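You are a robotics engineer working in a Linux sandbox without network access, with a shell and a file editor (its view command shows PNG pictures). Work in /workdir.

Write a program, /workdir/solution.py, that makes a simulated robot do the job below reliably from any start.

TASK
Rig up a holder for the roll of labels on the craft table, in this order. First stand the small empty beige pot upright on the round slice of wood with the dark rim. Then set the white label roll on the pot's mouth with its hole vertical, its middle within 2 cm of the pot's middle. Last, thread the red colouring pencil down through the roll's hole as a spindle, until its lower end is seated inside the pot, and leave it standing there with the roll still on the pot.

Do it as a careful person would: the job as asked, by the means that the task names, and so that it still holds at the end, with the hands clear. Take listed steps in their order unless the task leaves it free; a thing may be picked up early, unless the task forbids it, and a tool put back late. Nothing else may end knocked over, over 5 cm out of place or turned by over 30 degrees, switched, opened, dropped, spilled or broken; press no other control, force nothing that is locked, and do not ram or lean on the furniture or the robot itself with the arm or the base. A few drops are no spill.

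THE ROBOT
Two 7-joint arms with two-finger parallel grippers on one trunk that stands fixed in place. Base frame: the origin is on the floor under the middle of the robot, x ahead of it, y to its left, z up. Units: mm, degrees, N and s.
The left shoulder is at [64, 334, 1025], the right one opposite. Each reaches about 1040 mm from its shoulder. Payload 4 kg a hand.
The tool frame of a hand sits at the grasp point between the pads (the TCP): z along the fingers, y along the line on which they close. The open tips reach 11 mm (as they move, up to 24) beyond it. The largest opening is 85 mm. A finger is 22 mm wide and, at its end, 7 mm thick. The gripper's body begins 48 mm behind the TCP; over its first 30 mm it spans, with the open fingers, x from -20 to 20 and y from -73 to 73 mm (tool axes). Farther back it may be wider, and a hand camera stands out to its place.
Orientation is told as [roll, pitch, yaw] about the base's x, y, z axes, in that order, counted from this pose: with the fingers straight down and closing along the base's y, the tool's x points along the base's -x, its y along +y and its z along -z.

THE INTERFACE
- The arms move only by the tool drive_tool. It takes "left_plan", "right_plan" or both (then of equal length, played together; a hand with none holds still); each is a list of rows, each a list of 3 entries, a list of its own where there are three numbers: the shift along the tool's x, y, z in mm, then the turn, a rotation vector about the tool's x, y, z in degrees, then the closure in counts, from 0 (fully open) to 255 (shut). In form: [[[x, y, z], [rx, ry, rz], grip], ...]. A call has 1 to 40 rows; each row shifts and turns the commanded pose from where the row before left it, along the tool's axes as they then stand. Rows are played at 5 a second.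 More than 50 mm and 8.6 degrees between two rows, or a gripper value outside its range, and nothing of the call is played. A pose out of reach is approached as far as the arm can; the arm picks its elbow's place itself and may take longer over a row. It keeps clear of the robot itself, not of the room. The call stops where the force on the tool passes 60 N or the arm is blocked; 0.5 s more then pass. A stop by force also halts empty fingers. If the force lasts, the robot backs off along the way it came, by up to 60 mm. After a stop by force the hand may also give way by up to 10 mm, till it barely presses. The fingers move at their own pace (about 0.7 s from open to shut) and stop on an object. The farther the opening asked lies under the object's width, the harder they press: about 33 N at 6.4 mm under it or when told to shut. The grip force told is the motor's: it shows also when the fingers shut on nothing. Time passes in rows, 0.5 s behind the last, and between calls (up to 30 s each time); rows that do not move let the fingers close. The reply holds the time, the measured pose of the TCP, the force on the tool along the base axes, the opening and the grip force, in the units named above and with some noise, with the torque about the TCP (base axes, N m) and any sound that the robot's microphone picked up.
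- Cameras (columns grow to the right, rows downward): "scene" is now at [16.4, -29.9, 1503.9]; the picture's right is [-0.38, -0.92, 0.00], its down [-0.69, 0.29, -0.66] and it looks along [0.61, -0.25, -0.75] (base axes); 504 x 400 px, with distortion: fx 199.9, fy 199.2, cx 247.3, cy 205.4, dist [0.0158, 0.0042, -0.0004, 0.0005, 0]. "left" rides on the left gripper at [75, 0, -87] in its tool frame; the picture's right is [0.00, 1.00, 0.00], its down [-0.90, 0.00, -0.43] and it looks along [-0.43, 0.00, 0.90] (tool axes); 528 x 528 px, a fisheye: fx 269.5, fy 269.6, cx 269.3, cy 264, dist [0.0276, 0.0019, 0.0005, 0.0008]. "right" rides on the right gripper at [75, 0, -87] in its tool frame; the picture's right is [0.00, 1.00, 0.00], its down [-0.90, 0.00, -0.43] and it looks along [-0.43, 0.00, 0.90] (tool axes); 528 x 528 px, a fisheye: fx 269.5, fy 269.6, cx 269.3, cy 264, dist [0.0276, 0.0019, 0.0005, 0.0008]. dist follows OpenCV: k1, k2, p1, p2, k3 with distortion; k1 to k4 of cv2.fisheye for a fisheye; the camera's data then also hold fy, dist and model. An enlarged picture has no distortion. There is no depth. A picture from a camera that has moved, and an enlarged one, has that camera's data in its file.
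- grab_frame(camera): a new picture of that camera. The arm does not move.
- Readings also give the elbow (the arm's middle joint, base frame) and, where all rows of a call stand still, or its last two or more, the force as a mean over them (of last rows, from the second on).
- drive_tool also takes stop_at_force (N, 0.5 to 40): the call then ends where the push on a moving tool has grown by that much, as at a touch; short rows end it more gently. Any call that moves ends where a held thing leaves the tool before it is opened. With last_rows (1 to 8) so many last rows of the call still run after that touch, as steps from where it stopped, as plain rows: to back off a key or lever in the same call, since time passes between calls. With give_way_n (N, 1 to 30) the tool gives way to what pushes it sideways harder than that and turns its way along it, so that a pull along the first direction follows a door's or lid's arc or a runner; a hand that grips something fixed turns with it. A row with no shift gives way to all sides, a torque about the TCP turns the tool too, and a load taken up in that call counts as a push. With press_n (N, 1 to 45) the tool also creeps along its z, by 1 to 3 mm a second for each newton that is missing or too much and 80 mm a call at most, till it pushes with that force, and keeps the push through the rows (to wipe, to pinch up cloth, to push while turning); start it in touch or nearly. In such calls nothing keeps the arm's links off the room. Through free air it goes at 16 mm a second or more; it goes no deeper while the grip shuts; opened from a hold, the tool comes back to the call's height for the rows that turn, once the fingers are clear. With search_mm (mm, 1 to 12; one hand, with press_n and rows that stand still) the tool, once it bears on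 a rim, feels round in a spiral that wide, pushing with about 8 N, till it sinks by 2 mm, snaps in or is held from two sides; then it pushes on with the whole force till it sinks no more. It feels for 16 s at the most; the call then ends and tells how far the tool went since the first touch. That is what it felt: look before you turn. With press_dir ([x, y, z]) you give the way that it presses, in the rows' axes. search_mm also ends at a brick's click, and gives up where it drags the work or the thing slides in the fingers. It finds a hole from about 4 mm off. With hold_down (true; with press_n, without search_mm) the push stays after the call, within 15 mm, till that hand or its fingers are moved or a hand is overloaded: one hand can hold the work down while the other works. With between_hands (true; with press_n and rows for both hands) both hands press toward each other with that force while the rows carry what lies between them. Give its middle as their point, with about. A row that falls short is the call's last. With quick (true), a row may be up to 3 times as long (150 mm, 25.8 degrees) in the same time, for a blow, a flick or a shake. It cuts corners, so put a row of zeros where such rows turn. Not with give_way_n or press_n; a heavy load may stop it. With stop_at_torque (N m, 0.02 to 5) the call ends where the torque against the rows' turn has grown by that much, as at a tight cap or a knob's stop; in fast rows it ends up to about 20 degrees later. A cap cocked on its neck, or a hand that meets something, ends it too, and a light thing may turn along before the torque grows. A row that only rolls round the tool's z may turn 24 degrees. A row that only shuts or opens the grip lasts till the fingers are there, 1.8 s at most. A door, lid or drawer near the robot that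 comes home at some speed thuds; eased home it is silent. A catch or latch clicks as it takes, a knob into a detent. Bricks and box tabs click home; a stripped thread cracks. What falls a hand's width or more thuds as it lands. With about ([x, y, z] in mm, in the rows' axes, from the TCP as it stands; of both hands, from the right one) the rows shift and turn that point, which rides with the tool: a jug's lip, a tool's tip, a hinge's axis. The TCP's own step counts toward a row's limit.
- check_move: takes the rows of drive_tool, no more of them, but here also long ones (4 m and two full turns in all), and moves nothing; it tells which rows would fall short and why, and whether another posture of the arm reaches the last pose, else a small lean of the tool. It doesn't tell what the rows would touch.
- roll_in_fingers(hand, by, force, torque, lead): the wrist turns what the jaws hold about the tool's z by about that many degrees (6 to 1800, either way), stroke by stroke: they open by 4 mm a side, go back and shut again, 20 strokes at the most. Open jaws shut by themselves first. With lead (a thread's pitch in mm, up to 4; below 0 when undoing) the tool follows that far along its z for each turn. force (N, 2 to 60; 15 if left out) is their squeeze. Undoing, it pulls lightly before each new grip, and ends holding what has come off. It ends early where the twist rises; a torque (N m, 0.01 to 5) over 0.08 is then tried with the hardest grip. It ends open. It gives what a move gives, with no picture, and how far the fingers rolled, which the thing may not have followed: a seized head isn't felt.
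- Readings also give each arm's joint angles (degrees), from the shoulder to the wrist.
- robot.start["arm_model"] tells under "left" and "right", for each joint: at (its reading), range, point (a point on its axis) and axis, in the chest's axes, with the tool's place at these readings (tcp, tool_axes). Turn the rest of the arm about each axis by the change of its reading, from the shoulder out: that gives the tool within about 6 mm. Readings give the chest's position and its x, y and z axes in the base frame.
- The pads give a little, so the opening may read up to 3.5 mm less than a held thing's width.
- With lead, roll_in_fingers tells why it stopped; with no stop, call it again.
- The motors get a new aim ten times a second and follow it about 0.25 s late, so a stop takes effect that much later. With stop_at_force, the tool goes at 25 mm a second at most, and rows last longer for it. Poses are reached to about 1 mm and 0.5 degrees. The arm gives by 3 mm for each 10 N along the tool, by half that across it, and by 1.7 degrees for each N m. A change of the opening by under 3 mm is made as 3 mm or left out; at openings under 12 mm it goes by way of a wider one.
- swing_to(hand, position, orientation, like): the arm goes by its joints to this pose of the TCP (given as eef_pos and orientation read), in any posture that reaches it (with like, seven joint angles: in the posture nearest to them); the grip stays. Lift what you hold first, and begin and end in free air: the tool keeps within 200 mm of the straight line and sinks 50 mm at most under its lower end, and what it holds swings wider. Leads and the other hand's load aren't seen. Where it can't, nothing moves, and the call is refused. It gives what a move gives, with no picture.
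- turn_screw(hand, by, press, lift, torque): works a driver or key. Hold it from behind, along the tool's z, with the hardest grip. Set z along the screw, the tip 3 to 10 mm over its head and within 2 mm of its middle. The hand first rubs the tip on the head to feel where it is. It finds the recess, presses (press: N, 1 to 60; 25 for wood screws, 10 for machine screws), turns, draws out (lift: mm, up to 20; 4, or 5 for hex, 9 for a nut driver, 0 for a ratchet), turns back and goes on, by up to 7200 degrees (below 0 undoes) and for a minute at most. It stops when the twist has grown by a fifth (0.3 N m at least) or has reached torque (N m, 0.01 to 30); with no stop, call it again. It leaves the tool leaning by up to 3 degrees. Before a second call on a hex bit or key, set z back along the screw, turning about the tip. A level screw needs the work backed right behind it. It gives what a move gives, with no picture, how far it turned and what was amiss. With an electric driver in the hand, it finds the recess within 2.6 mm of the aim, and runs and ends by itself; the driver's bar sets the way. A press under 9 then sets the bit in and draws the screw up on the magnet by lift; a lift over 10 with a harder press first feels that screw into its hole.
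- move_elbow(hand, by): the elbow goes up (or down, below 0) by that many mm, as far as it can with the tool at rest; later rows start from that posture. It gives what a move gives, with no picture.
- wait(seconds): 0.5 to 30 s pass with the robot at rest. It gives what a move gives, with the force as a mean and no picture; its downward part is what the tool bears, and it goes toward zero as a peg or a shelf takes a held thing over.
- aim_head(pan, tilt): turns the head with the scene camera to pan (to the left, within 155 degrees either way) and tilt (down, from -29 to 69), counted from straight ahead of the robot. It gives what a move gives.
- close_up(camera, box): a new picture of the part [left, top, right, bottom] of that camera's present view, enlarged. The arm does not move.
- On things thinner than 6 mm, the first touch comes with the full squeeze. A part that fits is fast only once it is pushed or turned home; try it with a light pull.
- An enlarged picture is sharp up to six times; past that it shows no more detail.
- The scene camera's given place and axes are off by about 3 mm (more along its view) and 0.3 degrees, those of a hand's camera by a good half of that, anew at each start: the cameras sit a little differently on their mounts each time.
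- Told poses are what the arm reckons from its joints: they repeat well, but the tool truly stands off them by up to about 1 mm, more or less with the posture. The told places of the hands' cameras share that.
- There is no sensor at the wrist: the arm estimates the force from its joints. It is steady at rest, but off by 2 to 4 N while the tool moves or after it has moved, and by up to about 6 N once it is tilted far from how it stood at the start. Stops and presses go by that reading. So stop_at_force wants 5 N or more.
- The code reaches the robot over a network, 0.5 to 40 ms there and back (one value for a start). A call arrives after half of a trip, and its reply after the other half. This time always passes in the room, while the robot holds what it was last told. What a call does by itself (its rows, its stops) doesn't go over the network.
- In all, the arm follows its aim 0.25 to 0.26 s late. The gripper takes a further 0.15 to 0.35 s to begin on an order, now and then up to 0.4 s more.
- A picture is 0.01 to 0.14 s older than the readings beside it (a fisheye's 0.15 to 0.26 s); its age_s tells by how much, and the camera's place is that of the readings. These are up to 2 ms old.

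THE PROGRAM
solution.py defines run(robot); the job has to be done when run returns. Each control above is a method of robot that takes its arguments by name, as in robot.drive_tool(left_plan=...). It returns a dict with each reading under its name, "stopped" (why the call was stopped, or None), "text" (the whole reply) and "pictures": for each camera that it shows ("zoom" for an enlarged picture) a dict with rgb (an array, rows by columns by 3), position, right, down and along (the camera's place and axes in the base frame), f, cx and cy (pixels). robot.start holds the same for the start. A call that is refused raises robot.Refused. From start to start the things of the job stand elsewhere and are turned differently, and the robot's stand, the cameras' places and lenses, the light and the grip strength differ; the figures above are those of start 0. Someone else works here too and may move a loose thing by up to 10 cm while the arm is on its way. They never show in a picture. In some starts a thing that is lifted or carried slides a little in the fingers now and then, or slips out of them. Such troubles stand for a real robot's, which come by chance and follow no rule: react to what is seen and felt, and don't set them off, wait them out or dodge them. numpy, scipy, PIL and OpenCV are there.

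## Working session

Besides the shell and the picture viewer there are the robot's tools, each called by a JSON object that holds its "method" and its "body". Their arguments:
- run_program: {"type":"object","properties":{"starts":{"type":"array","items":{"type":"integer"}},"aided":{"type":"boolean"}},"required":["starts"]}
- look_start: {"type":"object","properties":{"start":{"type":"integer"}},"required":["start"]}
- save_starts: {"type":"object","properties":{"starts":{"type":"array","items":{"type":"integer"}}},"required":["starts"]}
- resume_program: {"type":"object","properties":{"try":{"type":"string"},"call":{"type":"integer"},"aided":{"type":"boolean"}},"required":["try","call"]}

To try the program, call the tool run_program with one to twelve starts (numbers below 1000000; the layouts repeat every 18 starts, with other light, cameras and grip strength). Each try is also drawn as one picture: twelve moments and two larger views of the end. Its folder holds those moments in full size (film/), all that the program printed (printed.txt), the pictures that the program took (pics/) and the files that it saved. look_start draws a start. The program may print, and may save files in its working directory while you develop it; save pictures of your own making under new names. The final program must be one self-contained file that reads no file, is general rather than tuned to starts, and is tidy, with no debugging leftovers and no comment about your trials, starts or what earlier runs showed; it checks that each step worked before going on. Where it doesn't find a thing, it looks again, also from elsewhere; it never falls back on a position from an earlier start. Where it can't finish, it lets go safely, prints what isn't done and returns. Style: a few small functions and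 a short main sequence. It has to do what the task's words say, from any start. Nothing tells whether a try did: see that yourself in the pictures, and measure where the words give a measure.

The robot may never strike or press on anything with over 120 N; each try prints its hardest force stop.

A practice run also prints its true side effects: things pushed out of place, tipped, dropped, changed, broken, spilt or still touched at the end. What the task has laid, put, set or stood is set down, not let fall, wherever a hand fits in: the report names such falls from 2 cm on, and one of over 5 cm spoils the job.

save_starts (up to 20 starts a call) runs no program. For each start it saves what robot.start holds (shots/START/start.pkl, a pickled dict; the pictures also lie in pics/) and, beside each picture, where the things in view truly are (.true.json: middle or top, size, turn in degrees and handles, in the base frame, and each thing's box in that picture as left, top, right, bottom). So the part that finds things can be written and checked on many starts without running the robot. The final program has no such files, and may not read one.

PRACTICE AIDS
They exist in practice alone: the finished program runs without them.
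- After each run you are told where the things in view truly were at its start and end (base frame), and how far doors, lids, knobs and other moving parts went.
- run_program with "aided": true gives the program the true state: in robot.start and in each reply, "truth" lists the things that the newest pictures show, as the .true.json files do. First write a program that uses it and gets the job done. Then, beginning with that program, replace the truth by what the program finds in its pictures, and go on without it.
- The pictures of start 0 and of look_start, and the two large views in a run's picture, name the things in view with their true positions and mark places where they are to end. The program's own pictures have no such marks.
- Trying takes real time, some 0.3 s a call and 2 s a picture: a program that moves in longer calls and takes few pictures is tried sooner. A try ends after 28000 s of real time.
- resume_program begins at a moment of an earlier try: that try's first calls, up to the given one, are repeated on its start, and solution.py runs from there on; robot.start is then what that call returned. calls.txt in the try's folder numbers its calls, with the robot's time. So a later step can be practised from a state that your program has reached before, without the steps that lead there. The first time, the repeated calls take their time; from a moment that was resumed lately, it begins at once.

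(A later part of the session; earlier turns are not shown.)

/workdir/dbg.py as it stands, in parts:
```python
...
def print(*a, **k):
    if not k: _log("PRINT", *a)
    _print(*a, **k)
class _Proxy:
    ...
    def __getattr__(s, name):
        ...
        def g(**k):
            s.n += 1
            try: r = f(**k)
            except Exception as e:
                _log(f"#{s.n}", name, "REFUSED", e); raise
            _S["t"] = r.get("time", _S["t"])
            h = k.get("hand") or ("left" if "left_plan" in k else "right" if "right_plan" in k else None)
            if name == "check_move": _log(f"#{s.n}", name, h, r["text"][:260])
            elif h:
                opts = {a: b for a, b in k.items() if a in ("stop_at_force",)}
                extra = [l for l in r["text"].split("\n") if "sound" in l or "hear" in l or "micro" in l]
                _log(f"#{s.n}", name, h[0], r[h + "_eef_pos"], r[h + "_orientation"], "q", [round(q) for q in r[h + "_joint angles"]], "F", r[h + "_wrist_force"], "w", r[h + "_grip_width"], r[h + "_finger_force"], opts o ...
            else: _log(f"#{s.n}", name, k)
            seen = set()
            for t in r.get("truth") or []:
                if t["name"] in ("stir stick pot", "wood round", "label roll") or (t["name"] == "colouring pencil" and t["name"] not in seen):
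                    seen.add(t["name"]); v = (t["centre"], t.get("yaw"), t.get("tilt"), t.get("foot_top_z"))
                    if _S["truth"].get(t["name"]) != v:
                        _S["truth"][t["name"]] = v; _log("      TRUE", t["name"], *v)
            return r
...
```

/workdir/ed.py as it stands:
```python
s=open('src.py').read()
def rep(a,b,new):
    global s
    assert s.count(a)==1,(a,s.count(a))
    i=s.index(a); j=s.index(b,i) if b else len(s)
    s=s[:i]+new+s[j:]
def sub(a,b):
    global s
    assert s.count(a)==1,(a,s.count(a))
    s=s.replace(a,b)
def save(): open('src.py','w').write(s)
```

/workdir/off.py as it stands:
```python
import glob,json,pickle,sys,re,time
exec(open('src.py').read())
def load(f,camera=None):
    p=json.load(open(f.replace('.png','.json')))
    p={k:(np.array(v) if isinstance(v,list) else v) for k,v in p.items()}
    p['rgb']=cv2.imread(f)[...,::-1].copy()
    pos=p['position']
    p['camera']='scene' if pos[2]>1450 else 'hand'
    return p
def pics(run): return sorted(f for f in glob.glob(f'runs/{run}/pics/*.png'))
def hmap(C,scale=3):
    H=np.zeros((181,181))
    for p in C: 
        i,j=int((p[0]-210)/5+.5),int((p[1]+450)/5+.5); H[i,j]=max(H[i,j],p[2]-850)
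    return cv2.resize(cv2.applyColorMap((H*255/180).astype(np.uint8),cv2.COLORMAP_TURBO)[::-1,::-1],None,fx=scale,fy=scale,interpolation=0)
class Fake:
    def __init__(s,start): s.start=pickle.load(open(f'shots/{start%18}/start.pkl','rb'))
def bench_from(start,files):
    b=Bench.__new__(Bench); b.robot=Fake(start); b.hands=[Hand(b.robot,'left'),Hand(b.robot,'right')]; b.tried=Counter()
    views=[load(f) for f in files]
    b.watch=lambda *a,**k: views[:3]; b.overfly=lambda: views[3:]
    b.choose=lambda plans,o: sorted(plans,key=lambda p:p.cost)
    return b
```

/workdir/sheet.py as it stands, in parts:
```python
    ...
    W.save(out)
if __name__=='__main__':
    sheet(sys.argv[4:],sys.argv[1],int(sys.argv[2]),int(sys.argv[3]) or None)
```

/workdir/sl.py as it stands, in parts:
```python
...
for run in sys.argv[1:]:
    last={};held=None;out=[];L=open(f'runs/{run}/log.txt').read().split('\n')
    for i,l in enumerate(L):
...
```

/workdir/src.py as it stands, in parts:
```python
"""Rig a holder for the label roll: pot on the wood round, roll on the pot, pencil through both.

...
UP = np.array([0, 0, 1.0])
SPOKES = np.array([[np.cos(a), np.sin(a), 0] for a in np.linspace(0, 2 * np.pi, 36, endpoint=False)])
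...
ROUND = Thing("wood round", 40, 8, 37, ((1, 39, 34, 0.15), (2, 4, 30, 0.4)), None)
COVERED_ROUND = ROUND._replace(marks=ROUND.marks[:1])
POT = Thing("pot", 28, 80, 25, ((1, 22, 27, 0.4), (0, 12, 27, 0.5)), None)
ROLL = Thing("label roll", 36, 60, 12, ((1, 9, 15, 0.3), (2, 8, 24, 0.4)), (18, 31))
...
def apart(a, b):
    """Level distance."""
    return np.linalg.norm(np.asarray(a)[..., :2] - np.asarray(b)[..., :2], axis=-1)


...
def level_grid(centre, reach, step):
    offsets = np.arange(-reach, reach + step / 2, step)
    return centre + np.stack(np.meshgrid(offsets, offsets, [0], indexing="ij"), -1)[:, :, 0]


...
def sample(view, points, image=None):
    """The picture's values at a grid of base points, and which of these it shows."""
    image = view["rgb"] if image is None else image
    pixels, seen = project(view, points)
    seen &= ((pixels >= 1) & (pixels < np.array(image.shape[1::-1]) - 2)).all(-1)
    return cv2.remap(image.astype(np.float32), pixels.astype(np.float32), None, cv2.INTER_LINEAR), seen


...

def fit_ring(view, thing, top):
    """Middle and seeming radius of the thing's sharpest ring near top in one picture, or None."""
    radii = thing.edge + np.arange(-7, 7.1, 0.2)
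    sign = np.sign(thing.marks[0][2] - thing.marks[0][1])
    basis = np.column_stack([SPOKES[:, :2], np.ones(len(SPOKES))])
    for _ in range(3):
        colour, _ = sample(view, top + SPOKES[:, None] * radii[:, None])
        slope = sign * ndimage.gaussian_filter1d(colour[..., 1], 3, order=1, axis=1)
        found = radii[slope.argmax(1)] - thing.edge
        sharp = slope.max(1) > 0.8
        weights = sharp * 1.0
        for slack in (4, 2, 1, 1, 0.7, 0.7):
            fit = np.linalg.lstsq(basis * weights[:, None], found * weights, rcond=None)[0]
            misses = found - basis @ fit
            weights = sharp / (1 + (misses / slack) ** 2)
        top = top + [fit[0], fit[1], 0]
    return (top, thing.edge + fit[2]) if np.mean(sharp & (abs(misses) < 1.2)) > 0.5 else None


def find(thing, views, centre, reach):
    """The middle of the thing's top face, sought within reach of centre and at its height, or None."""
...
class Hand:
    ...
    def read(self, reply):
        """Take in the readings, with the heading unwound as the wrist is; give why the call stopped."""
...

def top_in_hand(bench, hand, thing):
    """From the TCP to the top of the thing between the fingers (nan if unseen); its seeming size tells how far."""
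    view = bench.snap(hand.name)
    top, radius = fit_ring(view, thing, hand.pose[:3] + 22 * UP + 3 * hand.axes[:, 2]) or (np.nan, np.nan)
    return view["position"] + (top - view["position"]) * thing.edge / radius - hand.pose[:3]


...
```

View /workdir/pics/a.png

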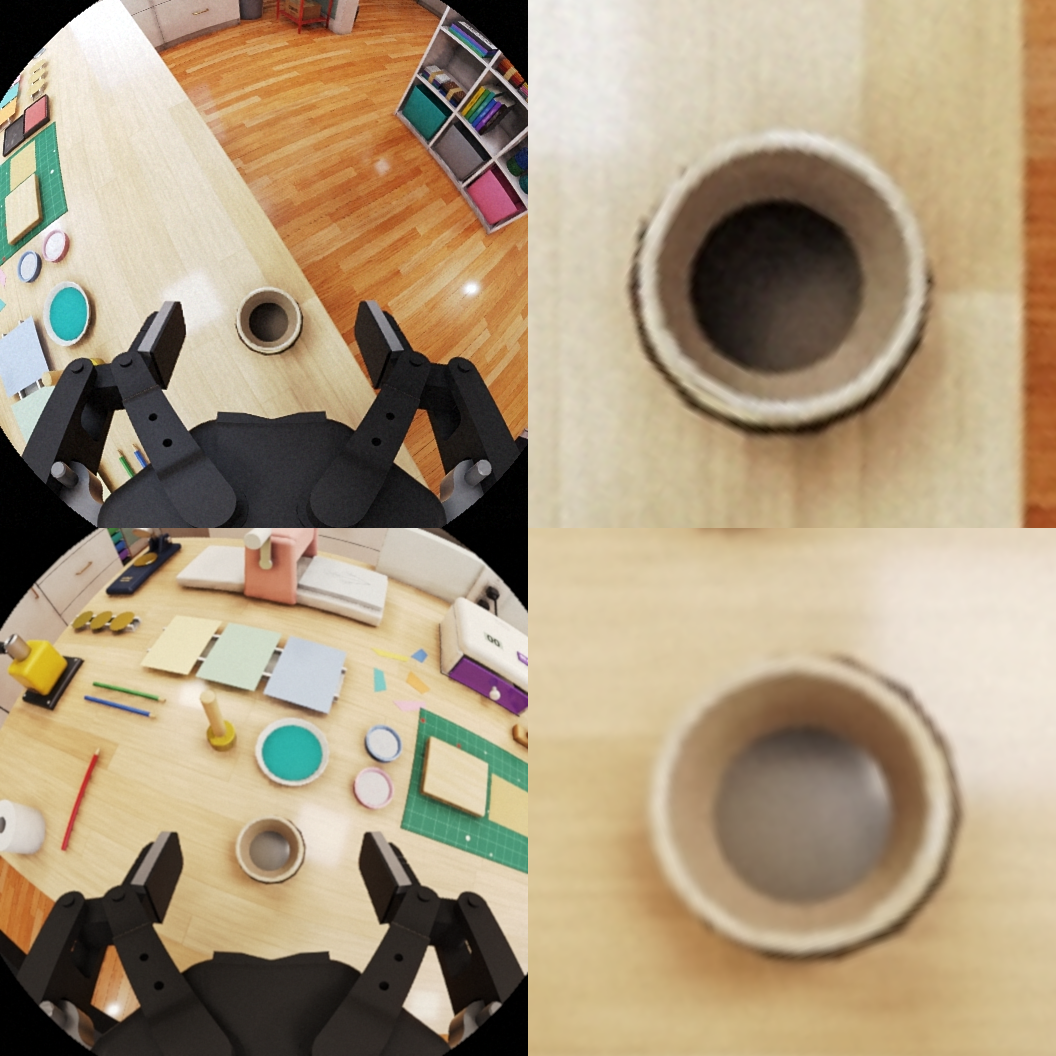

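```bash
cd /workdir && cp src.py src_b011.py && cat > replay.py <<'E'
"""replay.py SRC RUN...: redo every logged find / top_in_hand offline"""
import sys,ast,re,glob,json
from multiprocessing import Pool
SRC=sys.argv[1]
exec(open('off.py').read().replace("'src.py'",repr(SRC)))
TH={t.name:t for t in (ROUND,POT,ROLL)}
TN={'stir stick pot':'pot','wood round':'wood round','label roll':'label roll'}
def one(run):
    files=[f for f in pics(run) if '/000_' not in f]
    hist=[]; truth={}; out=[]; pose={}
    for line in open(f'runs/{run}/log.txt'):
        m=re.match(r"\[ *([\d.]+)\] (.*)",line)
        if not m: continue
        t,l=float(m[1]),m[2]
        if re.match(r"#\d+ (grab_frame|close_up)",l) and 'REFUSED' not in l:
            hist.append((re.search(r"'camera': '(\w+)'",l)[1],files[len(hist)]))
        elif (m:=re.match(r"#\d+ (?:drive_tool|swing_to) (.) (\[.*?\]) (\[.*?\])",l)):
            pose[m[1]]=(np.array(eval(m[2])),Rotation.from_euler("xyz",eval(m[3]),degrees=True).as_matrix()*[-1,1,-1])
        elif (m:=re.match(r" *TRUE (.*?) (\[.*?\]) \S+ (\S+) (\[.*\])",l)):
            if m[1] in TN: truth[TN[m[1]]]=np.array([*eval(m[2])[:2],eval(m[4])[1]])
        elif l.startswith('find ['):
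            a,old=l[5:].split(' -> '); name,cams,c,reach=eval(a); old=eval(old)
            if len(cams)==7: fs=hist[-7:]
            else: fs=[[h for h in hist if h[0]==c_][-1] for c_ in cams]
            views=[dict(load(f),camera=c_) for c_,f in fs]
            th=COVERED_ROUND if name=='wood round' and reach==50 else TH[name]
            new=find(th,views,np.array(c,float),reach)
            tr=truth.get(name)
            there=tr is not None and abs(tr[2]-c[2])<6 and apart(tr,c)<reach+10
            out.append(dict(run=run,t=t,kind=('covered ' if th is COVERED_ROUND else '')+name+f' {len(cams)}v r{reach}',there=bool(there),
                old=None if old is None else float(apart(old,tr)) if tr is not None else -1,new=None if new is None else float(apart(new,tr)) if tr is not None else -1,f=fs[-1][1]))
        elif l.startswith('top_in_hand'):
            a,old=l[12:].split(' -> '); _,h,name=eval(a); old=np.array(eval(old,{'nan':np.nan}))
            class B: snap=staticmethod(lambda c: dict(load(hist[-1][1]),camera=c))
            class H: pass
            H.name=h; H.pose,H.axes=pose[h[0]]
            new=top_in_hand(B,H,TH[name]); tr=truth[name]-H.pose
            f=lambda x: None if np.isnan(x).any() else float(apart(x,tr))
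            out.append(dict(run=run,t=t,kind='in hand '+name,there=True,old=f(old),new=f(new),f=hist[-1][1],d=float(np.linalg.norm(new-old))))
    return out
if __name__=='__main__':
    res=sum(Pool(8).map(one,sys.argv[2:]),[])
    for k in sorted({r['kind'] for r in res}):
        rs=[r for r in res if r['kind']==k]; T=[r for r in rs if r['there']]; F=[r for r in rs if not r['there']]
        def st(w):
            e=[r[w] for r in T if r[w] is not None]
            return f"{len(e):3d}/{len(T):3d} mean {np.mean(e or [0]):.1f} max {max(e or [0]):4.1f} false {sum(r[w] is not None for r in F)}/{len(F)}"
        print(f"{k:32s} old {st('old')} | new {st('new')}")
    for r in res:
        if (r['old'] is None)!=(r['new'] is None) or r.get('d',0)>2.5: print(r)
E
python - <<'E'
exec(open('ed.py').read())
sub("""        slope = sign * ndimage.gaussian_filter1d(colour[..., 1], 3, order=1, axis=1)
""","""        first_rise = np.maximum.accumulate(sign * ndimage.gaussian_filter1d(colour[..., 1], 2, axis=1), axis=1)
        slope = ndimage.gaussian_filter1d(first_rise, 2.2, order=1, axis=1)
""")
save()
E
nproc; time python replay.py src.py $(ls runs | grep "^01[01]")
```

```text
2
covered wood round 3v r50        old  54/ 55 mean 2.2 max  5.4 false 0/0 | new  53/ 55 mean 2.1 max  4.8 false 0/0
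covered wood round 7v r50        old   8/  8 mean 1.6 max  3.6 false 0/25 | new   8/  8 mean 1.6 max  3.6 false 0/25
in hand label roll               old 119/119 mean 94.8 max 849.7 false 0/0 | new 119/119 mean 1.7 max  4.7 false 0/0
in hand pot                      old  92/ 92 mean 131.0 max 979.9 false 0/0 | new  92/ 92 mean 1.6 max  3.2 false 0/0
label roll 1v r14                old  43/ 52 mean 3.7 max 10.4 false 0/0 | new  43/ 52 mean 3.7 max 10.4 false 0/0
label roll 1v r20                old  64/ 64 mean 1.7 max  3.2 false 0/1 | new  64/ 64 mean 1.7 max  3.2 false 0/1
label roll 3v r450               old  55/ 56 mean 2.2 max  6.6 false 0/21 | new  54/ 56 mean 2.2 max  6.6 false 0/21
label roll 7v r450               old  53/ 53 mean 1.3 max  4.8 false 0/51 | new  53/ 53 mean 1.3 max  4.8 false 0/51
pot 1v r12                       old  21/ 31 mean 2.4 max  6.0 false 0/0 | new  21/ 31 mean 2.4 max  6.0 false 0/0
pot 1v r20                       old  68/ 71 mean 1.8 max  3.6 false 0/4 | new  70/ 71 mean 1.8 max  3.5 false 0/4
pot 3v r450                      old  20/ 20 mean 4.3 max  9.4 false 0/0 | new  20/ 20 mean 4.3 max  9.3 false 0/0
pot 7v r450                      old  31/ 31 mean 2.7 max  5.2 false 0/20 | new  31/ 31 mean 2.7 max  5.2 false 0/20
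wood round 1v r12                old  20/ 38 mean 4.4 max  9.0 false 0/0 | new  20/ 38 mean 4.4 max  9.0 false 0/0
wood round 1v r20                old  25/ 25 mean 1.8 max  2.9 false 0/0 | new  25/ 25 mean 1.8 max  2.9 false 0/0
wood round 3v r450               old   0/  1 mean 0.0 max  0.0 false 0/0 | new   0/  1 mean 0.0 max  0.0 false 0/0
wood round 7v r450               old  25/ 25 mean 1.4 max  3.6 false 0/0 | new  25/ 25 mean 1.4 max  3.6 false 0/0
{'run': '010_start1', 't': 145.4, 'kind': 'in hand pot', 'there': True, 'old': 744.7966232469103, 'new': 1.4744347906235469, 'f': 'runs/010_start1/pics/069_right.png', 'd': 1184.5536705703312}
{'run': '010_start1', 't': 153.8, 'kind': 'in hand pot', 'there': True, 'old': 669.2321719702364, 'new': 1.6077136316876712, 'f': 'runs/010_start1/pics/079_right.png', 'd': 1189.1768797429795}
{'run': '010_start1', 't': 194.5, 'kind': 'in hand label roll', 'there': True, 'old': 703.9206560401535, 'new': 0.8126231490027395, 'f': 'runs/010_start1/pics/105_left.png', 'd': 1142.5079069292424}
{'run': '010_start1', 't': 204.5, 'kind': 'in hand label roll', 'there': True, 'old': 672.3457741370879, 'new': 1.3799439954199983, 'f': 'runs/010_start1/pics/114_left.png', 'd': 1209.9527412369987}
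{'run': '010_start1', 't': 301.5, 'kind': 'in hand label roll', 'there': True, 'old': 705.2349183073679, 'new': 1.7900805908640502, 'f': 'runs/010_start1/pics/159_right.png', 'd': 1143.2042172497786}
{'run': '010_start1', 't': 311.1, 'kind': 'in hand label roll', 'there': True, 'old': 672.608846210039, 'new': 1.4524641418919797, 'f': 'runs/010_start1/pics/169_right.png', 'd': 1209.7002318069035}
{'run': '010_start12', 't': 137.7, 'kind': 'in hand pot', 'there': True, 'old': 565.2337746455001, 'new': 1.642171255563229, 'f': 'runs/010_start12/pics/069_right.png', 'd': 1080.244686718518}
{'run': '010_start12', 't': 147.0, 'kind': 'in hand pot', 'there': True, 'old': 613.8920100473699, 'new': 2.110040388969201, 'f': 'runs/010_start12/pics/079_right.png', 'd': 1154.1070848091767}
{'run': '010_start12', 't': 187.3, 'kind': 'in hand label roll', 'there': True, 'old': 592.7526296862799, 'new': 1.7337616079992002, 'f': 'runs/010_start12/pics/105_right.png', 'd': 1077.0979273276575}
{'run': '010_start12', 't': 194.7, 'kind': 'in hand label roll', 'there': True, 'old': 612.8759499278789, 'new': 1.5204454252355912, 'f': 'runs/010_start12/pics/114_right.png', 'd': 1176.3182700474285}
{'run': '010_start13', 't': 70.4, 'kind': 'in hand pot', 'there': True, 'old': 693.654705166771, 'new': 1.3160207608795904, 'f': 'runs/010_start13/pics/037_left.png', 'd': 1152.5162262752763}
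{'run': '010_start13', 't': 77.6, 'kind': 'in hand pot', 'there': True, 'old': 665.9804801944273, 'new': 0.7732437784883875, 'f': 'runs/010_start13/pics/048_left.png', 'd': 1182.6296623278354}
{'run': '010_start13', 't': 119.0, 'kind': 'in hand label roll', 'there': True, 'old': 560.2544600447193, 'new': 1.449156526061701, 'f': 'runs/010_start13/pics/075_left.png', 'd': 1060.6586684660042}
{'run': '010_start13', 't': 126.8, 'kind': 'in hand label roll', 'there': True, 'old': 665.7669036532229, 'new': 1.118254781945143, 'f': 'runs/010_start13/pics/085_left.png', 'd': 1204.8069219260233}
{'run': '010_start2', 't': 70.5, 'kind': 'in hand pot', 'there': True, 'old': 805.0880510850972, 'new': 1.5411459001852195, 'f': 'runs/010_start2/pics/038_right.png', 'd': 1222.0648017244791}
{'run': '010_start2', 't': 78.1, 'kind': 'in hand pot', 'there': True, 'old': 642.8009411940839, 'new': 1.494891332057338, 'f': 'runs/010_start2/pics/048_right.png', 'd': 1169.8671144510558}
{'run': '010_start2', 't': 120.9, 'kind': 'in hand label roll', 'there': True, 'old': 677.0151327703097, 'new': 1.8824706296421274, 'f': 'runs/010_start2/pics/076_left.png', 'd': 1125.9102066619732}
{'run': '010_start2', 't': 129.5, 'kind': 'in hand label roll', 'there': True, 'old': 639.3095807197012, 'new': 2.1948228705127275, 'f': 'runs/010_start2/pics/087_left.png', 'd': 1192.2965541274514}
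{'run': '010_start3', 't': 137.9, 'kind': 'in hand pot', 'there': True, 'old': 890.2894866278046, 'new': 2.3243206051919008, 'f': 'runs/010_start3/pics/069_right.png', 'd': 1278.5976580373433}
{'run': '010_start3', 't': 146.1, 'kind': 'in hand pot', 'there': True, 'old': 668.269563873741, 'new': 2.727094241248936, 'f': 'runs/010_start3/pics/079_right.png', 'd': 1183.394608891804}
{'run': '010_start3', 't': 187.6, 'kind': 'in hand label roll', 'there': True, 'old': 431.9400884381999, 'new': 1.9405918830234992, 'f': 'runs/010_start3/pics/104_right.png', 'd': 997.674758251234}
{'run': '010_start3', 't': 196.4, 'kind': 'in hand label roll', 'there': True, 'old': 668.7818553160663, 'new': 2.433246523799727, 'f': 'runs/010_start3/pics/114_right.png', 'd': 1206.1084765525259}
{'run': '010_start4', 't': 76.0, 'kind': 'in hand pot', 'there': True, 'old': 979.9137972291236, 'new': 2.144655188511476, 'f': 'runs/010_start4/pics/039_right.png', 'd': 1342.0996305938445}
{'run': '010_start4', 't': 84.3, 'kind': 'in hand pot', 'there': True, 'old': 850.1986885428605, 'new': 1.9307553358106122, 'f': 'runs/010_start4/pics/049_right.png', 'd': 1294.7920293614677}
{'run': '010_start4', 't': 127.2, 'kind': 'in hand label roll', 'there': True, 'old': 573.6450906266, 'new': 1.9765793232362285, 'f': 'runs/010_start4/pics/076_right.png', 'd': 1067.1172281491054}
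{'run': '010_start4', 't': 136.9, 'kind': 'in hand label roll', 'there': True, 'old': 849.7135811554384, 'new': 0.7980099285243947, 'f': 'runs/010_start4/pics/086_right.png', 'd': 1315.4858263611204}
{'run': '010_start5', 't': 77.1, 'kind': 'in hand pot', 'there': True, 'old': 942.3165126431777, 'new': 1.3157048522135746, 'f': 'runs/010_start5/pics/039_right.png', 'd': 1316.2575536615514}
{'run': '010_start5', 't': 86.7, 'kind': 'in hand pot', 'there': True, 'old': 646.5332319378487, 'new': 1.4317394702772226, 'f': 'runs/010_start5/pics/049_right.png', 'd': 1171.9319115541962}
{'run': '010_start5', 't': 129.0, 'kind': 'in hand label roll', 'there': True, 'old': 357.34308444406753, 'new': 1.1721070223976344, 'f': 'runs/010_start5/pics/076_right.png', 'd': 968.1450296301373}
{'run': '010_start5', 't': 138.8, 'kind': 'in hand label roll', 'there': True, 'old': 645.4365344478107, 'new': 2.5375679015027615, 'f': 'runs/010_start5/pics/087_right.png', 'd': 1196.0659154013395}
{'run': '010_start9', 't': 71.9, 'kind': 'in hand pot', 'there': True, 'old': 910.2106844022433, 'new': 0.2043699083610884, 'f': 'runs/010_start9/pics/038_right.png', 'd': 1294.1695038958055}
{'run': '010_start9', 't': 81.4, 'kind': 'in hand pot', 'there': True, 'old': 640.7607978021127, 'new': 0.4062602818116466, 'f': 'runs/010_start9/pics/048_right.png', 'd': 1169.1984086643945}
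{'run': '010_start9', 't': 123.7, 'kind': 'in hand label roll', 'there': True, 'old': 434.20198064955895, 'new': 0.9655161283525908, 'f': 'runs/010_start9/pics/076_left.png', 'd': 999.2564921017342}
{'run': '010_start9', 't': 132.4, 'kind': 'in hand label roll', 'there': True, 'old': 642.5762911903923, 'new': 1.7514661755479626, 'f': 'runs/010_start9/pics/087_left.png', 'd': 1192.0368752513125}
{'run': '011_start11', 't': 68.4, 'kind': 'in hand pot', 'there': True, 'old': 1.4142135623730885, 'new': 1.5223358300531733, 'f': 'runs/011_start11/pics/041_right.png', 'd': 5.241667612202579}
{'run': '011_start11', 't': 69.9, 'kind': 'in hand pot', 'there': True, 'old': 1.6278820596099637, 'new': 2.1827418992430783, 'f': 'runs/011_start11/pics/043_right.png', 'd': 5.686663292165415}
{'run': '011_start11', 't': 71.5, 'kind': 'in hand pot', 'there': True, 'old': 1.486606874731883, 'new': 0.9948959034052434, 'f': 'runs/011_start11/pics/045_right.png', 'd': 5.297896785049739}
{'run': '011_start11', 't': 72.4, 'kind': 'in hand pot', 'there': True, 'old': 1.6401219466857027, 'new': 1.0145101794542295, 'f': 'runs/011_start11/pics/048_right.png', 'd': 5.334764121807086}
{'run': '011_start14', 't': 76.6, 'kind': 'in hand pot', 'there': True, 'old': 1.2727922061357655, 'new': 2.346618147041315, 'f': 'runs/011_start14/pics/042_right.png', 'd': 5.416654347739419}
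{'run': '011_start14', 't': 209.7, 'kind': 'in hand label roll', 'there': True, 'old': 2.563201123595267, 'new': 2.5523103755377563, 'f': 'runs/011_start14/pics/136_right.png', 'd': 3.5212894913064927}
{'run': '011_start14', 't': 211.1, 'kind': 'in hand label roll', 'there': True, 'old': 2.2472205054244245, 'new': 2.2994909422210994, 'f': 'runs/011_start14/pics/138_right.png', 'd': 4.615325912028531}
{'run': '011_start15', 't': 188.0, 'kind': 'in hand label roll', 'there': True, 'old': 1.9849433241279528, 'new': 2.0708175688282853, 'f': 'runs/011_start15/pics/117_left.png', 'd': 4.964641170860319}
{'run': '011_start15', 't': 189.4, 'kind': 'in hand label roll', 'there': True, 'old': 2.5059928172283166, 'new': 2.5734159663591996, 'f': 'runs/011_start15/pics/119_left.png', 'd': 6.362508910951664}
{'run': '011_start16', 't': 130.8, 'kind': 'in hand label roll', 'there': True, 'old': 0.49999999999998634, 'new': 0.6048671033769609, 'f': 'runs/011_start16/pics/090_right.png', 'd': 4.243015383340996}
{'run': '011_start16', 't': 132.2, 'kind': 'in hand label roll', 'there': True, 'old': 0.8246211251235319, 'new': 0.7929997313019082, 'f': 'runs/011_start16/pics/093_right.png', 'd': 5.2706225166364264}
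{'run': '011_start17', 't': 74.6, 'kind': 'in hand pot', 'there': True, 'old': 0.9486832980504994, 'new': 1.664954519776777, 'f': 'runs/011_start17/pics/045_right.png', 'd': 6.0148440370144485}
{'run': '011_start17', 't': 76.9, 'kind': 'in hand pot', 'there': True, 'old': 2.3323807579381133, 'new': 1.519699111014991, 'f': 'runs/011_start17/pics/051_right.png', 'd': 6.179740329840446}
{'run': '011_start17', 't': 172.5, 'kind': 'in hand label roll', 'there': True, 'old': 3.405877273185313, 'new': 3.709813678570635, 'f': 'runs/011_start17/pics/113_right.png', 'd': 5.335252742084569}
{'run': '011_start17', 't': 173.8, 'kind': 'in hand label roll', 'there': True, 'old': 3.676955262170077, 'new': 4.661496993988721, 'f': 'runs/011_start17/pics/115_right.png', 'd': 8.105364054771348}
{'run': '011_start17', 't': 192.7, 'kind': 'label roll 3v r450', 'there': True, 'old': 1.0049875621120912, 'new': None, 'f': 'runs/011_start17/pics/132_zoom.png'}
{'run': '011_start17', 't': 192.7, 'kind': 'covered wood round 3v r50', 'there': True, 'old': 5.374011537017727, 'new': None, 'f': 'runs/011_start17/pics/132_zoom.png'}
{'run': '011_start5', 't': 77.4, 'kind': 'in hand pot', 'there': True, 'old': 1.6492422502470216, 'new': 1.2034007454816023, 'f': 'runs/011_start5/pics/042_right.png', 'd': 5.891092838062355}
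{'run': '011_start5', 't': 79.0, 'kind': 'in hand pot', 'there': True, 'old': 1.1704699910719187, 'new': 1.7367134545731107, 'f': 'runs/011_start5/pics/044_right.png', 'd': 5.993021867589887}
{'run': '011_start5', 't': 80.6, 'kind': 'in hand pot', 'there': True, 'old': 0.9000000000000228, 'new': 2.010311577139853, 'f': 'runs/011_start5/pics/046_right.png', 'd': 5.908442883964201}
{'run': '011_start5', 't': 82.1, 'kind': 'in hand pot', 'there': True, 'old': 1.004987562112135, 'new': 2.091913403153101, 'f': 'runs/011_start5/pics/049_right.png', 'd': 5.9938229381285915}
{'run': '011_start5', 't': 83.7, 'kind': 'in hand pot', 'there': True, 'old': 1.4142135623730718, 'new': 1.7350147509872087, 'f': 'runs/011_start5/pics/051_right.png', 'd': 5.965947937108513}
{'run': '011_start5', 't': 84.7, 'kind': 'in hand pot', 'there': True, 'old': 1.1045361017187723, 'new': 1.8948724706494333, 'f': 'runs/011_start5/pics/053_right.png', 'd': 5.820134448792244}
{'run': '011_start6', 't': 71.4, 'kind': 'in hand pot', 'there': True, 'old': 0.7810249675906822, 'new': 2.706917678309275, 'f': 'runs/011_start6/pics/041_left.png', 'd': 6.034093250294655}
{'run': '011_start6', 't': 72.8, 'kind': 'in hand pot', 'there': True, 'old': 0.6708203932499376, 'new': 2.9356068878252297, 'f': 'runs/011_start6/pics/043_left.png', 'd': 6.004525990896569}
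{'run': '011_start6', 't': 74.2, 'kind': 'in hand pot', 'there': True, 'old': 1.4764823060233294, 'new': 3.1896089225547892, 'f': 'runs/011_start6/pics/046_left.png', 'd': 6.269849453442237}
{'run': '011_start6', 't': 108.3, 'kind': 'pot 1v r20', 'there': True, 'old': None, 'new': 1.7529416883899795, 'f': 'runs/011_start6/pics/072_left.png'}
{'run': '011_start7', 't': 74.2, 'kind': 'in hand pot', 'there': True, 'old': 3.3600595232822705, 'new': 1.519415768714656, 'f': 'runs/011_start7/pics/044_left.png', 'd': 5.313443500627733}
{'run': '011_start7', 't': 75.6, 'kind': 'in hand pot', 'there': True, 'old': 2.193171219946135, 'new': 0.41943247879960993, 'f': 'runs/011_start7/pics/046_left.png', 'd': 5.507158112990941}
{'run': '011_start7', 't': 76.6, 'kind': 'in hand pot', 'there': True, 'old': 2.9529646120466975, 'new': 1.3512437788048732, 'f': 'runs/011_start7/pics/049_left.png', 'd': 5.71024999039485}
{'run': '011_start7', 't': 78.9, 'kind': 'in hand pot', 'there': True, 'old': 1.8601075237738298, 'new': 0.4206574812277205, 'f': 'runs/011_start7/pics/054_left.png', 'd': 6.125816898253907}
{'run': '011_start7', 't': 109.6, 'kind': 'pot 1v r20', 'there': True, 'old': None, 'new': 1.9403089464647767, 'f': 'runs/011_start7/pics/072_right.png'}
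{'run': '011_start8', 't': 70.6, 'kind': 'in hand pot', 'there': True, 'old': 1.5620499351813308, 'new': 1.4955917993477326, 'f': 'runs/011_start8/pics/041_left.png', 'd': 5.834716682034846}
{'run': '011_start8', 't': 71.7, 'kind': 'in hand pot', 'there': True, 'old': 1.2529964086142054, 'new': 1.704798863488313, 'f': 'runs/011_start8/pics/043_left.png', 'd': 5.956117433147029}
{'run': '011_start8', 't': 73.1, 'kind': 'in hand pot', 'there': True, 'old': 1.2041594578791956, 'new': 1.7117558847801342, 'f': 'runs/011_start8/pics/046_left.png', 'd': 5.9091179649481615}
{'run': '011_start8', 't': 74.1, 'kind': 'in hand pot', 'there': True, 'old': 0.8602325267042736, 'new': 2.166748349693921, 'f': 'runs/011_start8/pics/048_left.png', 'd': 5.994043455341135}
{'run': '011_start8', 't': 120.0, 'kind': 'in hand label roll', 'there': True, 'old': 1.9026297590440537, 'new': 1.7086187389003809, 'f': 'runs/011_start8/pics/084_left.png', 'd': 4.91179757399874}
{'run': '011_start8', 't': 121.2, 'kind': 'in hand label roll', 'there': True, 'old': 1.9697715603592207, 'new': 1.8775893804568018, 'f': 'runs/011_start8/pics/086_left.png', 'd': 4.397863174261723}
{'run': '011_start8', 't': 122.5, 'kind': 'in hand label roll', 'there': True, 'old': 1.802775637732012, 'new': 1.6533288673565123, 'f': 'runs/011_start8/pics/088_left.png', 'd': 6.065761584898697}
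real	3m28.622s
user	6m3.625s
sys	0m45.085s
```

```bash
cd /workdir && grep "top_in_hand\|TRUE stir" runs/011_start5/log.txt | cut -c1-110 | head -24; cat > t_a.py <<'E'
exec(open('off.py').read())
import importlib.util
old={}; exec(open('src_b011.py').read(),old)
import matplotlib; matplotlib.use('Agg'); import matplotlib.pyplot as plt
fig,ax=plt.subplots(2,3,figsize=(15,9))
for k,(f,th) in enumerate((('011_start5/pics/039_right',POT),('011_start5/pics/042_right',POT),('011_start8/pics/088_left',ROLL))):
    v=load(f'runs/{f}.png')
    # tool pose from camera
    R=np.array([v['right'],v['down'],v['along']]).T@np.array([[0,1,0],[-.9,0,-.43],[-.43,0,.9]])
    tcp=v['position']-R@[75,0,-87]
    t0=tcp+22*UP+3*R[:,2]
    a=old['fit_ring'](v,th,t0); b=fit_ring(v,th,t0); print(f,a,b)
    radii=th.edge+np.arange(-7,7.1,.2)
    c,_=sample(v,b[0]+SPOKES[:,None]*radii[:,None])
    ax[0,k].imshow(v['rgb']); ax[1,k].plot(radii,c[::3,:,1].T)
plt.tight_layout(); plt.savefig('pics/a.png',dpi=80)
E
ls runs/011_start5/pics | grep "0[34].*png" | tr '\n' ' '; python t_a.py
```

```text
[   5.4]       TRUE stir stick pot [939.0, -72.0, 900.0] -62.0 0 [860.0, 940.0]
[  74.4] top_in_hand ['.', 'right', 'pot'] -> [2.0, 1.4, 20.0]
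[  77.4]       TRUE stir stick pot [939.0, -72.0, 956.0] -62.0 0 [916.0, 996.0]
[  77.4] top_in_hand ['.', 'right', 'pot'] -> [-0.8, -0.0, 24.9]
[  79.0]       TRUE stir stick pot [886.0, -86.0, 957.0] -62.0 0 [917.0, 998.0]
[  79.0]       TRUE stir stick pot [886.0, -86.0, 957.0] -62.0 0 [917.0, 997.0]
[  79.0] top_in_hand ['.', 'right', 'pot'] -> [-0.8, 0.4, 24.6]
[  80.6]       TRUE stir stick pot [834.0, -100.0, 957.0] -62.0 0 [917.0, 997.0]
[  80.6] top_in_hand ['.', 'right', 'pot'] -> [-0.8, 0.4, 24.6]
[  82.1]       TRUE stir stick pot [782.0, -114.0, 957.0] -62.0 0 [917.0, 997.0]
[  82.1] top_in_hand ['.', 'right', 'pot'] -> [-0.8, 0.2, 24.6]
[  83.7]       TRUE stir stick pot [729.0, -128.0, 957.0] -62.0 0 [917.0, 998.0]
[  83.7] top_in_hand ['.', 'right', 'pot'] -> [-1.0, 0.6, 24.7]
[  84.7]       TRUE stir stick pot [729.0, -128.0, 957.0] -61.0 0 [917.0, 997.0]
[  84.7] top_in_hand ['.', 'right', 'pot'] -> [-0.9, 0.2, 24.4]
[  87.0]       TRUE stir stick pot [628.0, -155.0, 958.0] -61.0 0 [918.0, 998.0]
[  87.0] top_in_hand ['.', 'right', 'pot'] -> [2.3, 1.4, 19.5]
[  90.4]       TRUE stir stick pot [628.0, -155.0, 917.0] -61.0 0 [877.0, 957.0]
[  93.9]       TRUE stir stick pot [628.0, -155.0, 908.0] -61.0 0 [868.0, 948.0]
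[ 128.8] top_in_hand ['.', 'right', 'label roll'] -> [-0.3, 0.0, 18.3]
[ 131.8] top_in_hand ['.', 'right', 'label roll'] -> [0.2, 0.4, 18.8]
[ 133.4] top_in_hand ['.', 'right', 'label roll'] -> [-0.2, 0.3, 18.4]
[ 135.0] top_in_hand ['.', 'right', 'label roll'] -> [-0.1, 0.1, 18.4]
[ 136.5] top_in_hand ['.', 'right', 'label roll'] -> [-0.5, 0.7, 18.5]
030_right.png 032_right.png 035_right.png 038_right.png 042_right.png 044_right.png 046_right.png 049_right.png 104_right.png Traceback (most recent call last):
  File "/workdir/t_a.py", line 4, in <module>
    import matplotlib; matplotlib.use('Agg'); import matplotlib.pyplot as plt
    ^^^^^^^^^^^^^^^^^
ModuleNotFoundError: No module named 'matplotlib'
```

```bash
cd /workdir && python - <<'E'
s=open('replay.py').read()
s=s.replace("""truth[TN[m[1]]]=np.array([*eval(m[2])[:2],eval(m[4])[1]])""","""truth[TN[m[1]]]=np.array(eval(m[2]))+TH[TN[m[1]]].height/2*UP""")
s=s.replace("f=lambda x: None if np.isnan(x).any() else float(apart(x,tr))","f=lambda x: None if np.isnan(x).any() else float(np.linalg.norm(x-tr))")
s=s.replace("d=float(np.linalg.norm(new-old))","dz=(round(float((old-tr)[2]),1),round(float((new-tr)[2]),1))")
s=s.replace("or r.get('d',0)>2.5: print(r)","or ('dz' in r and abs(r['dz'][1])>5): print(r['run'],r['t'],r['kind'],r['old'] and round(r['old'],1),r['new'] and round(r['new'],1),r.get('dz',''),r['f'].split('/')[-1])")
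s=s.replace("elif l.startswith('find ['):","elif l.startswith('find [') and not os.environ.get('HAND'):").replace("import sys,","import os,sys,").replace("Pool(8)","Pool(2)")
s+="""    for k in ('in hand pot','in hand label roll'):
        dz=np.array([r['dz'] for r in res if r['kind']==k]); print(k,np.nanmean(dz,0),np.nanstd(dz,0))
"""
open('replay.py','w').write(s)
E
HAND=1 python replay.py src.py $(ls runs | grep "^011")
```

```text
in hand label roll               old 101/101 mean 2.6 max  6.0 false 0/0 | new 101/101 mean 2.8 max  6.1 false 0/0
in hand pot                      old  76/ 76 mean 3.3 max  8.7 false 0/0 | new  76/ 76 mean 2.5 max  7.4 false 0/0
011_start14 130.9 in hand label roll 5.8 5.8 (-5.4, -5.4) 091_left.png
011_start15 189.4 in hand label roll 2.7 6.0 (-0.9, 5.5) 119_left.png
011_start16 132.2 in hand label roll 1.1 6.1 (0.8, 6.1) 093_right.png
011_start17 158.6 in hand label roll 5.5 5.5 (-5.2, -5.2) 094_right.png
011_start17 161.6 in hand label roll 5.7 5.6 (-5.5, -5.4) 097_right.png
011_start17 163.2 in hand label roll 5.8 5.7 (-5.4, -5.3) 100_right.png
011_start6 68.5 in hand pot 7.4 7.3 (-6.7, -6.7) 038_left.png
011_start6 71.4 in hand pot 1.3 6.9 (-1.1, -6.4) 041_left.png
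011_start6 72.8 in hand pot 1.6 7.3 (-1.4, -6.7) 043_left.png
011_start6 74.2 in hand pot 1.8 7.3 (-1.0, -6.5) 046_left.png
011_start6 75.2 in hand pot 7.3 7.4 (-6.8, -6.8) 048_left.png
011_start6 77.5 in hand pot 7.1 7.1 (-6.4, -6.4) 053_left.png
011_start8 122.5 in hand label roll 2.1 5.3 (-1.0, 5.1) 088_left.png
in hand pot [ 1.30657895 -0.33026316] [3.27359192 2.28064048]
in hand label roll [-0.96435644 -0.31683168] [2.0399274  2.50702258]
```

```bash
cd /workdir && cat > t_a.py <<'E'
exec(open('off.py').read())
old={}; exec(open('src_b011.py').read(),old)
cols=[]
for k,(f,th) in enumerate((('011_start5/pics/042_right',POT),('011_start8/pics/088_left',ROLL),('011_start16/pics/093_right',ROLL))):
    v=load(f'runs/{f}.png')
    R=np.array([v['right'],v['down'],v['along']]).T@np.array([[0,1,0],[-.9,0,-.43],[-.43,0,.9]])
    tcp=v['position']-R@[75,0,-87]
    t0=tcp+22*UP+3*R[:,2]
    a=old['fit_ring'](v,th,t0); b=fit_ring(v,th,t0); print(f,a,b)
    radii=th.edge+np.arange(-7,7.1,.2)
    c,_=sample(v,b[0]+SPOKES[:,None]*radii[:,None])
    im=np.full((400,400,3),255,np.uint8)
    for i,p in enumerate(c[::3,:,1]):
        cv2.polylines(im,[np.column_stack([np.arange(len(p))*400/70,399-p*1.5]).astype(np.int32)],False,(int(i*20),0,int(255-i*20)))
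    r=sample(v,level_grid(b[0],th.edge+10,(th.edge+10)/200))[0].astype(np.uint8)[:400,:400]
    cols.append(np.vstack([r,im]))
cv2.imwrite('pics/a.png',np.hstack(cols)[...,::-1])
E
python t_a.py
```

```text
011_start5/pics/042_right (array([938.02603744, -72.23575738, 998.12987   ]), np.float64(25.960206087142485)) (array([939.76349334, -71.68665272, 998.12987   ]), np.float64(24.527442933378595))
011_start8/pics/088_left (array([ 658.97226659, -153.48458871, 1025.443685  ]), np.float64(11.717953398354318)) (array([ 659.02812629, -153.31535619, 1025.443685  ]), np.float64(12.484140094401397))
011_start16/pics/093_right (array([ 607.20310611,  -15.83524859, 1026.14847   ]), np.float64(11.820419764042585)) (array([ 607.24888815,  -15.78859479, 1026.14847   ]), np.float64(12.534075584135834))
```

View /workdir/pics/a.png

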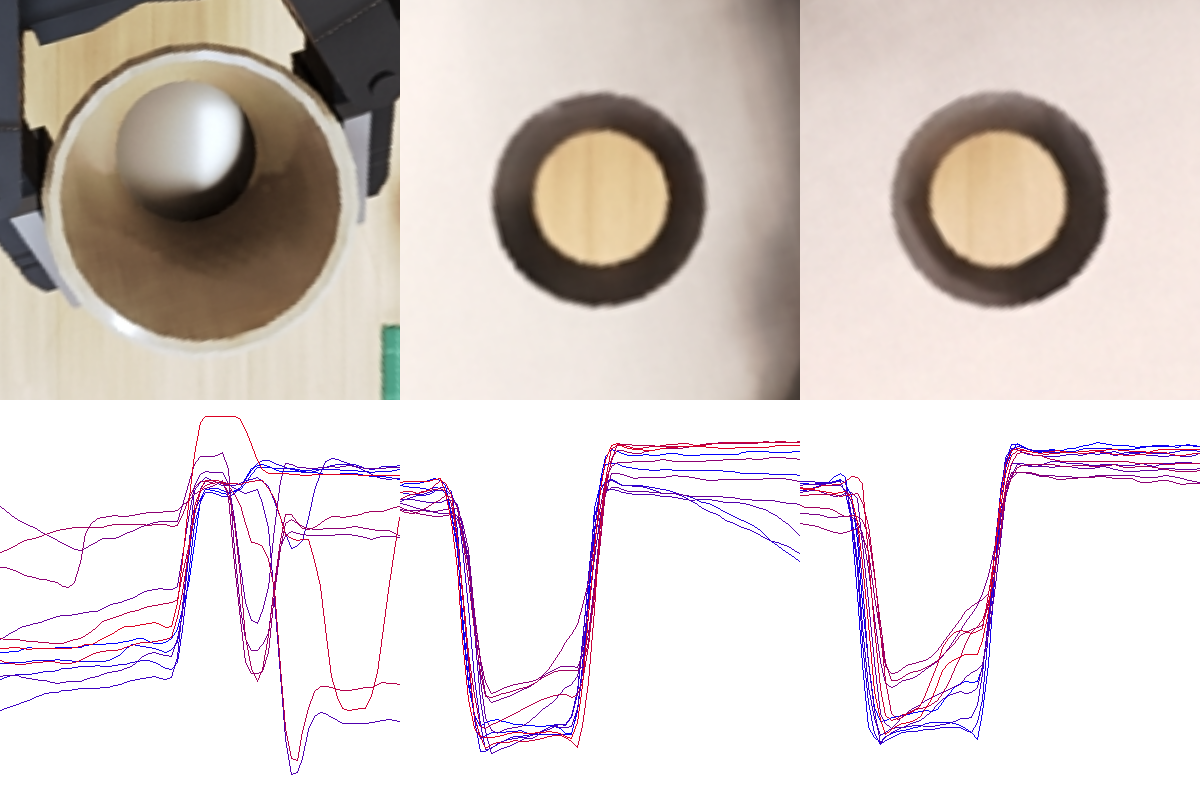

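```bash
cd /workdir && python - <<'E'
import re,glob
for f in sorted(glob.glob('runs/011_*/log.txt')):
    out={}
    for name in ('stir stick pot','label roll'):
        z=[(float(m[1]),eval(m[2]),eval(m[3])[0]-860) for l in open(f) if (m:=re.match(r"\[ *([\d.]+)\] +TRUE "+name+r" (\[.*?\]) \S+ \S+ (\[.*\])",l))]
        up=[a for a in z if a[2]>3]
        out[name[-4:]]=(up[0][2], round(max(a[0] for a in up if a[2]>12 and a[2]!=88)-up[0][0]))
    print(f.split('/')[1],out)
E
```

```text
011_start10 {' pot': (24.0, 10), 'roll': (23.0, 9)}
011_start11 {' pot': (58.0, 10), 'roll': (23.0, 12)}
011_start14 {' pot': (25.0, 9), 'roll': (22.0, 87)}
011_start15 {' pot': (58.0, 9), 'roll': (21.0, 9)}
011_start16 {' pot': (57.0, 11), 'roll': (22.0, 8)}
011_start17 {' pot': (23.0, 6), 'roll': (23.0, 16)}
011_start18 {' pot': (57.0, 9), 'roll': (23.0, 12)}
011_start4 {' pot': (58.0, 10), 'roll': (21.0, 11)}
011_start5 {' pot': (56.0, 13), 'roll': (21.0, 11)}
011_start6 {' pot': (59.0, 9), 'roll': (23.0, 15)}
011_start7 {' pot': (57.0, 9), 'roll': (23.0, 14)}
011_start8 {' pot': (58.0, 9), 'roll': (57.0, 7)}
```

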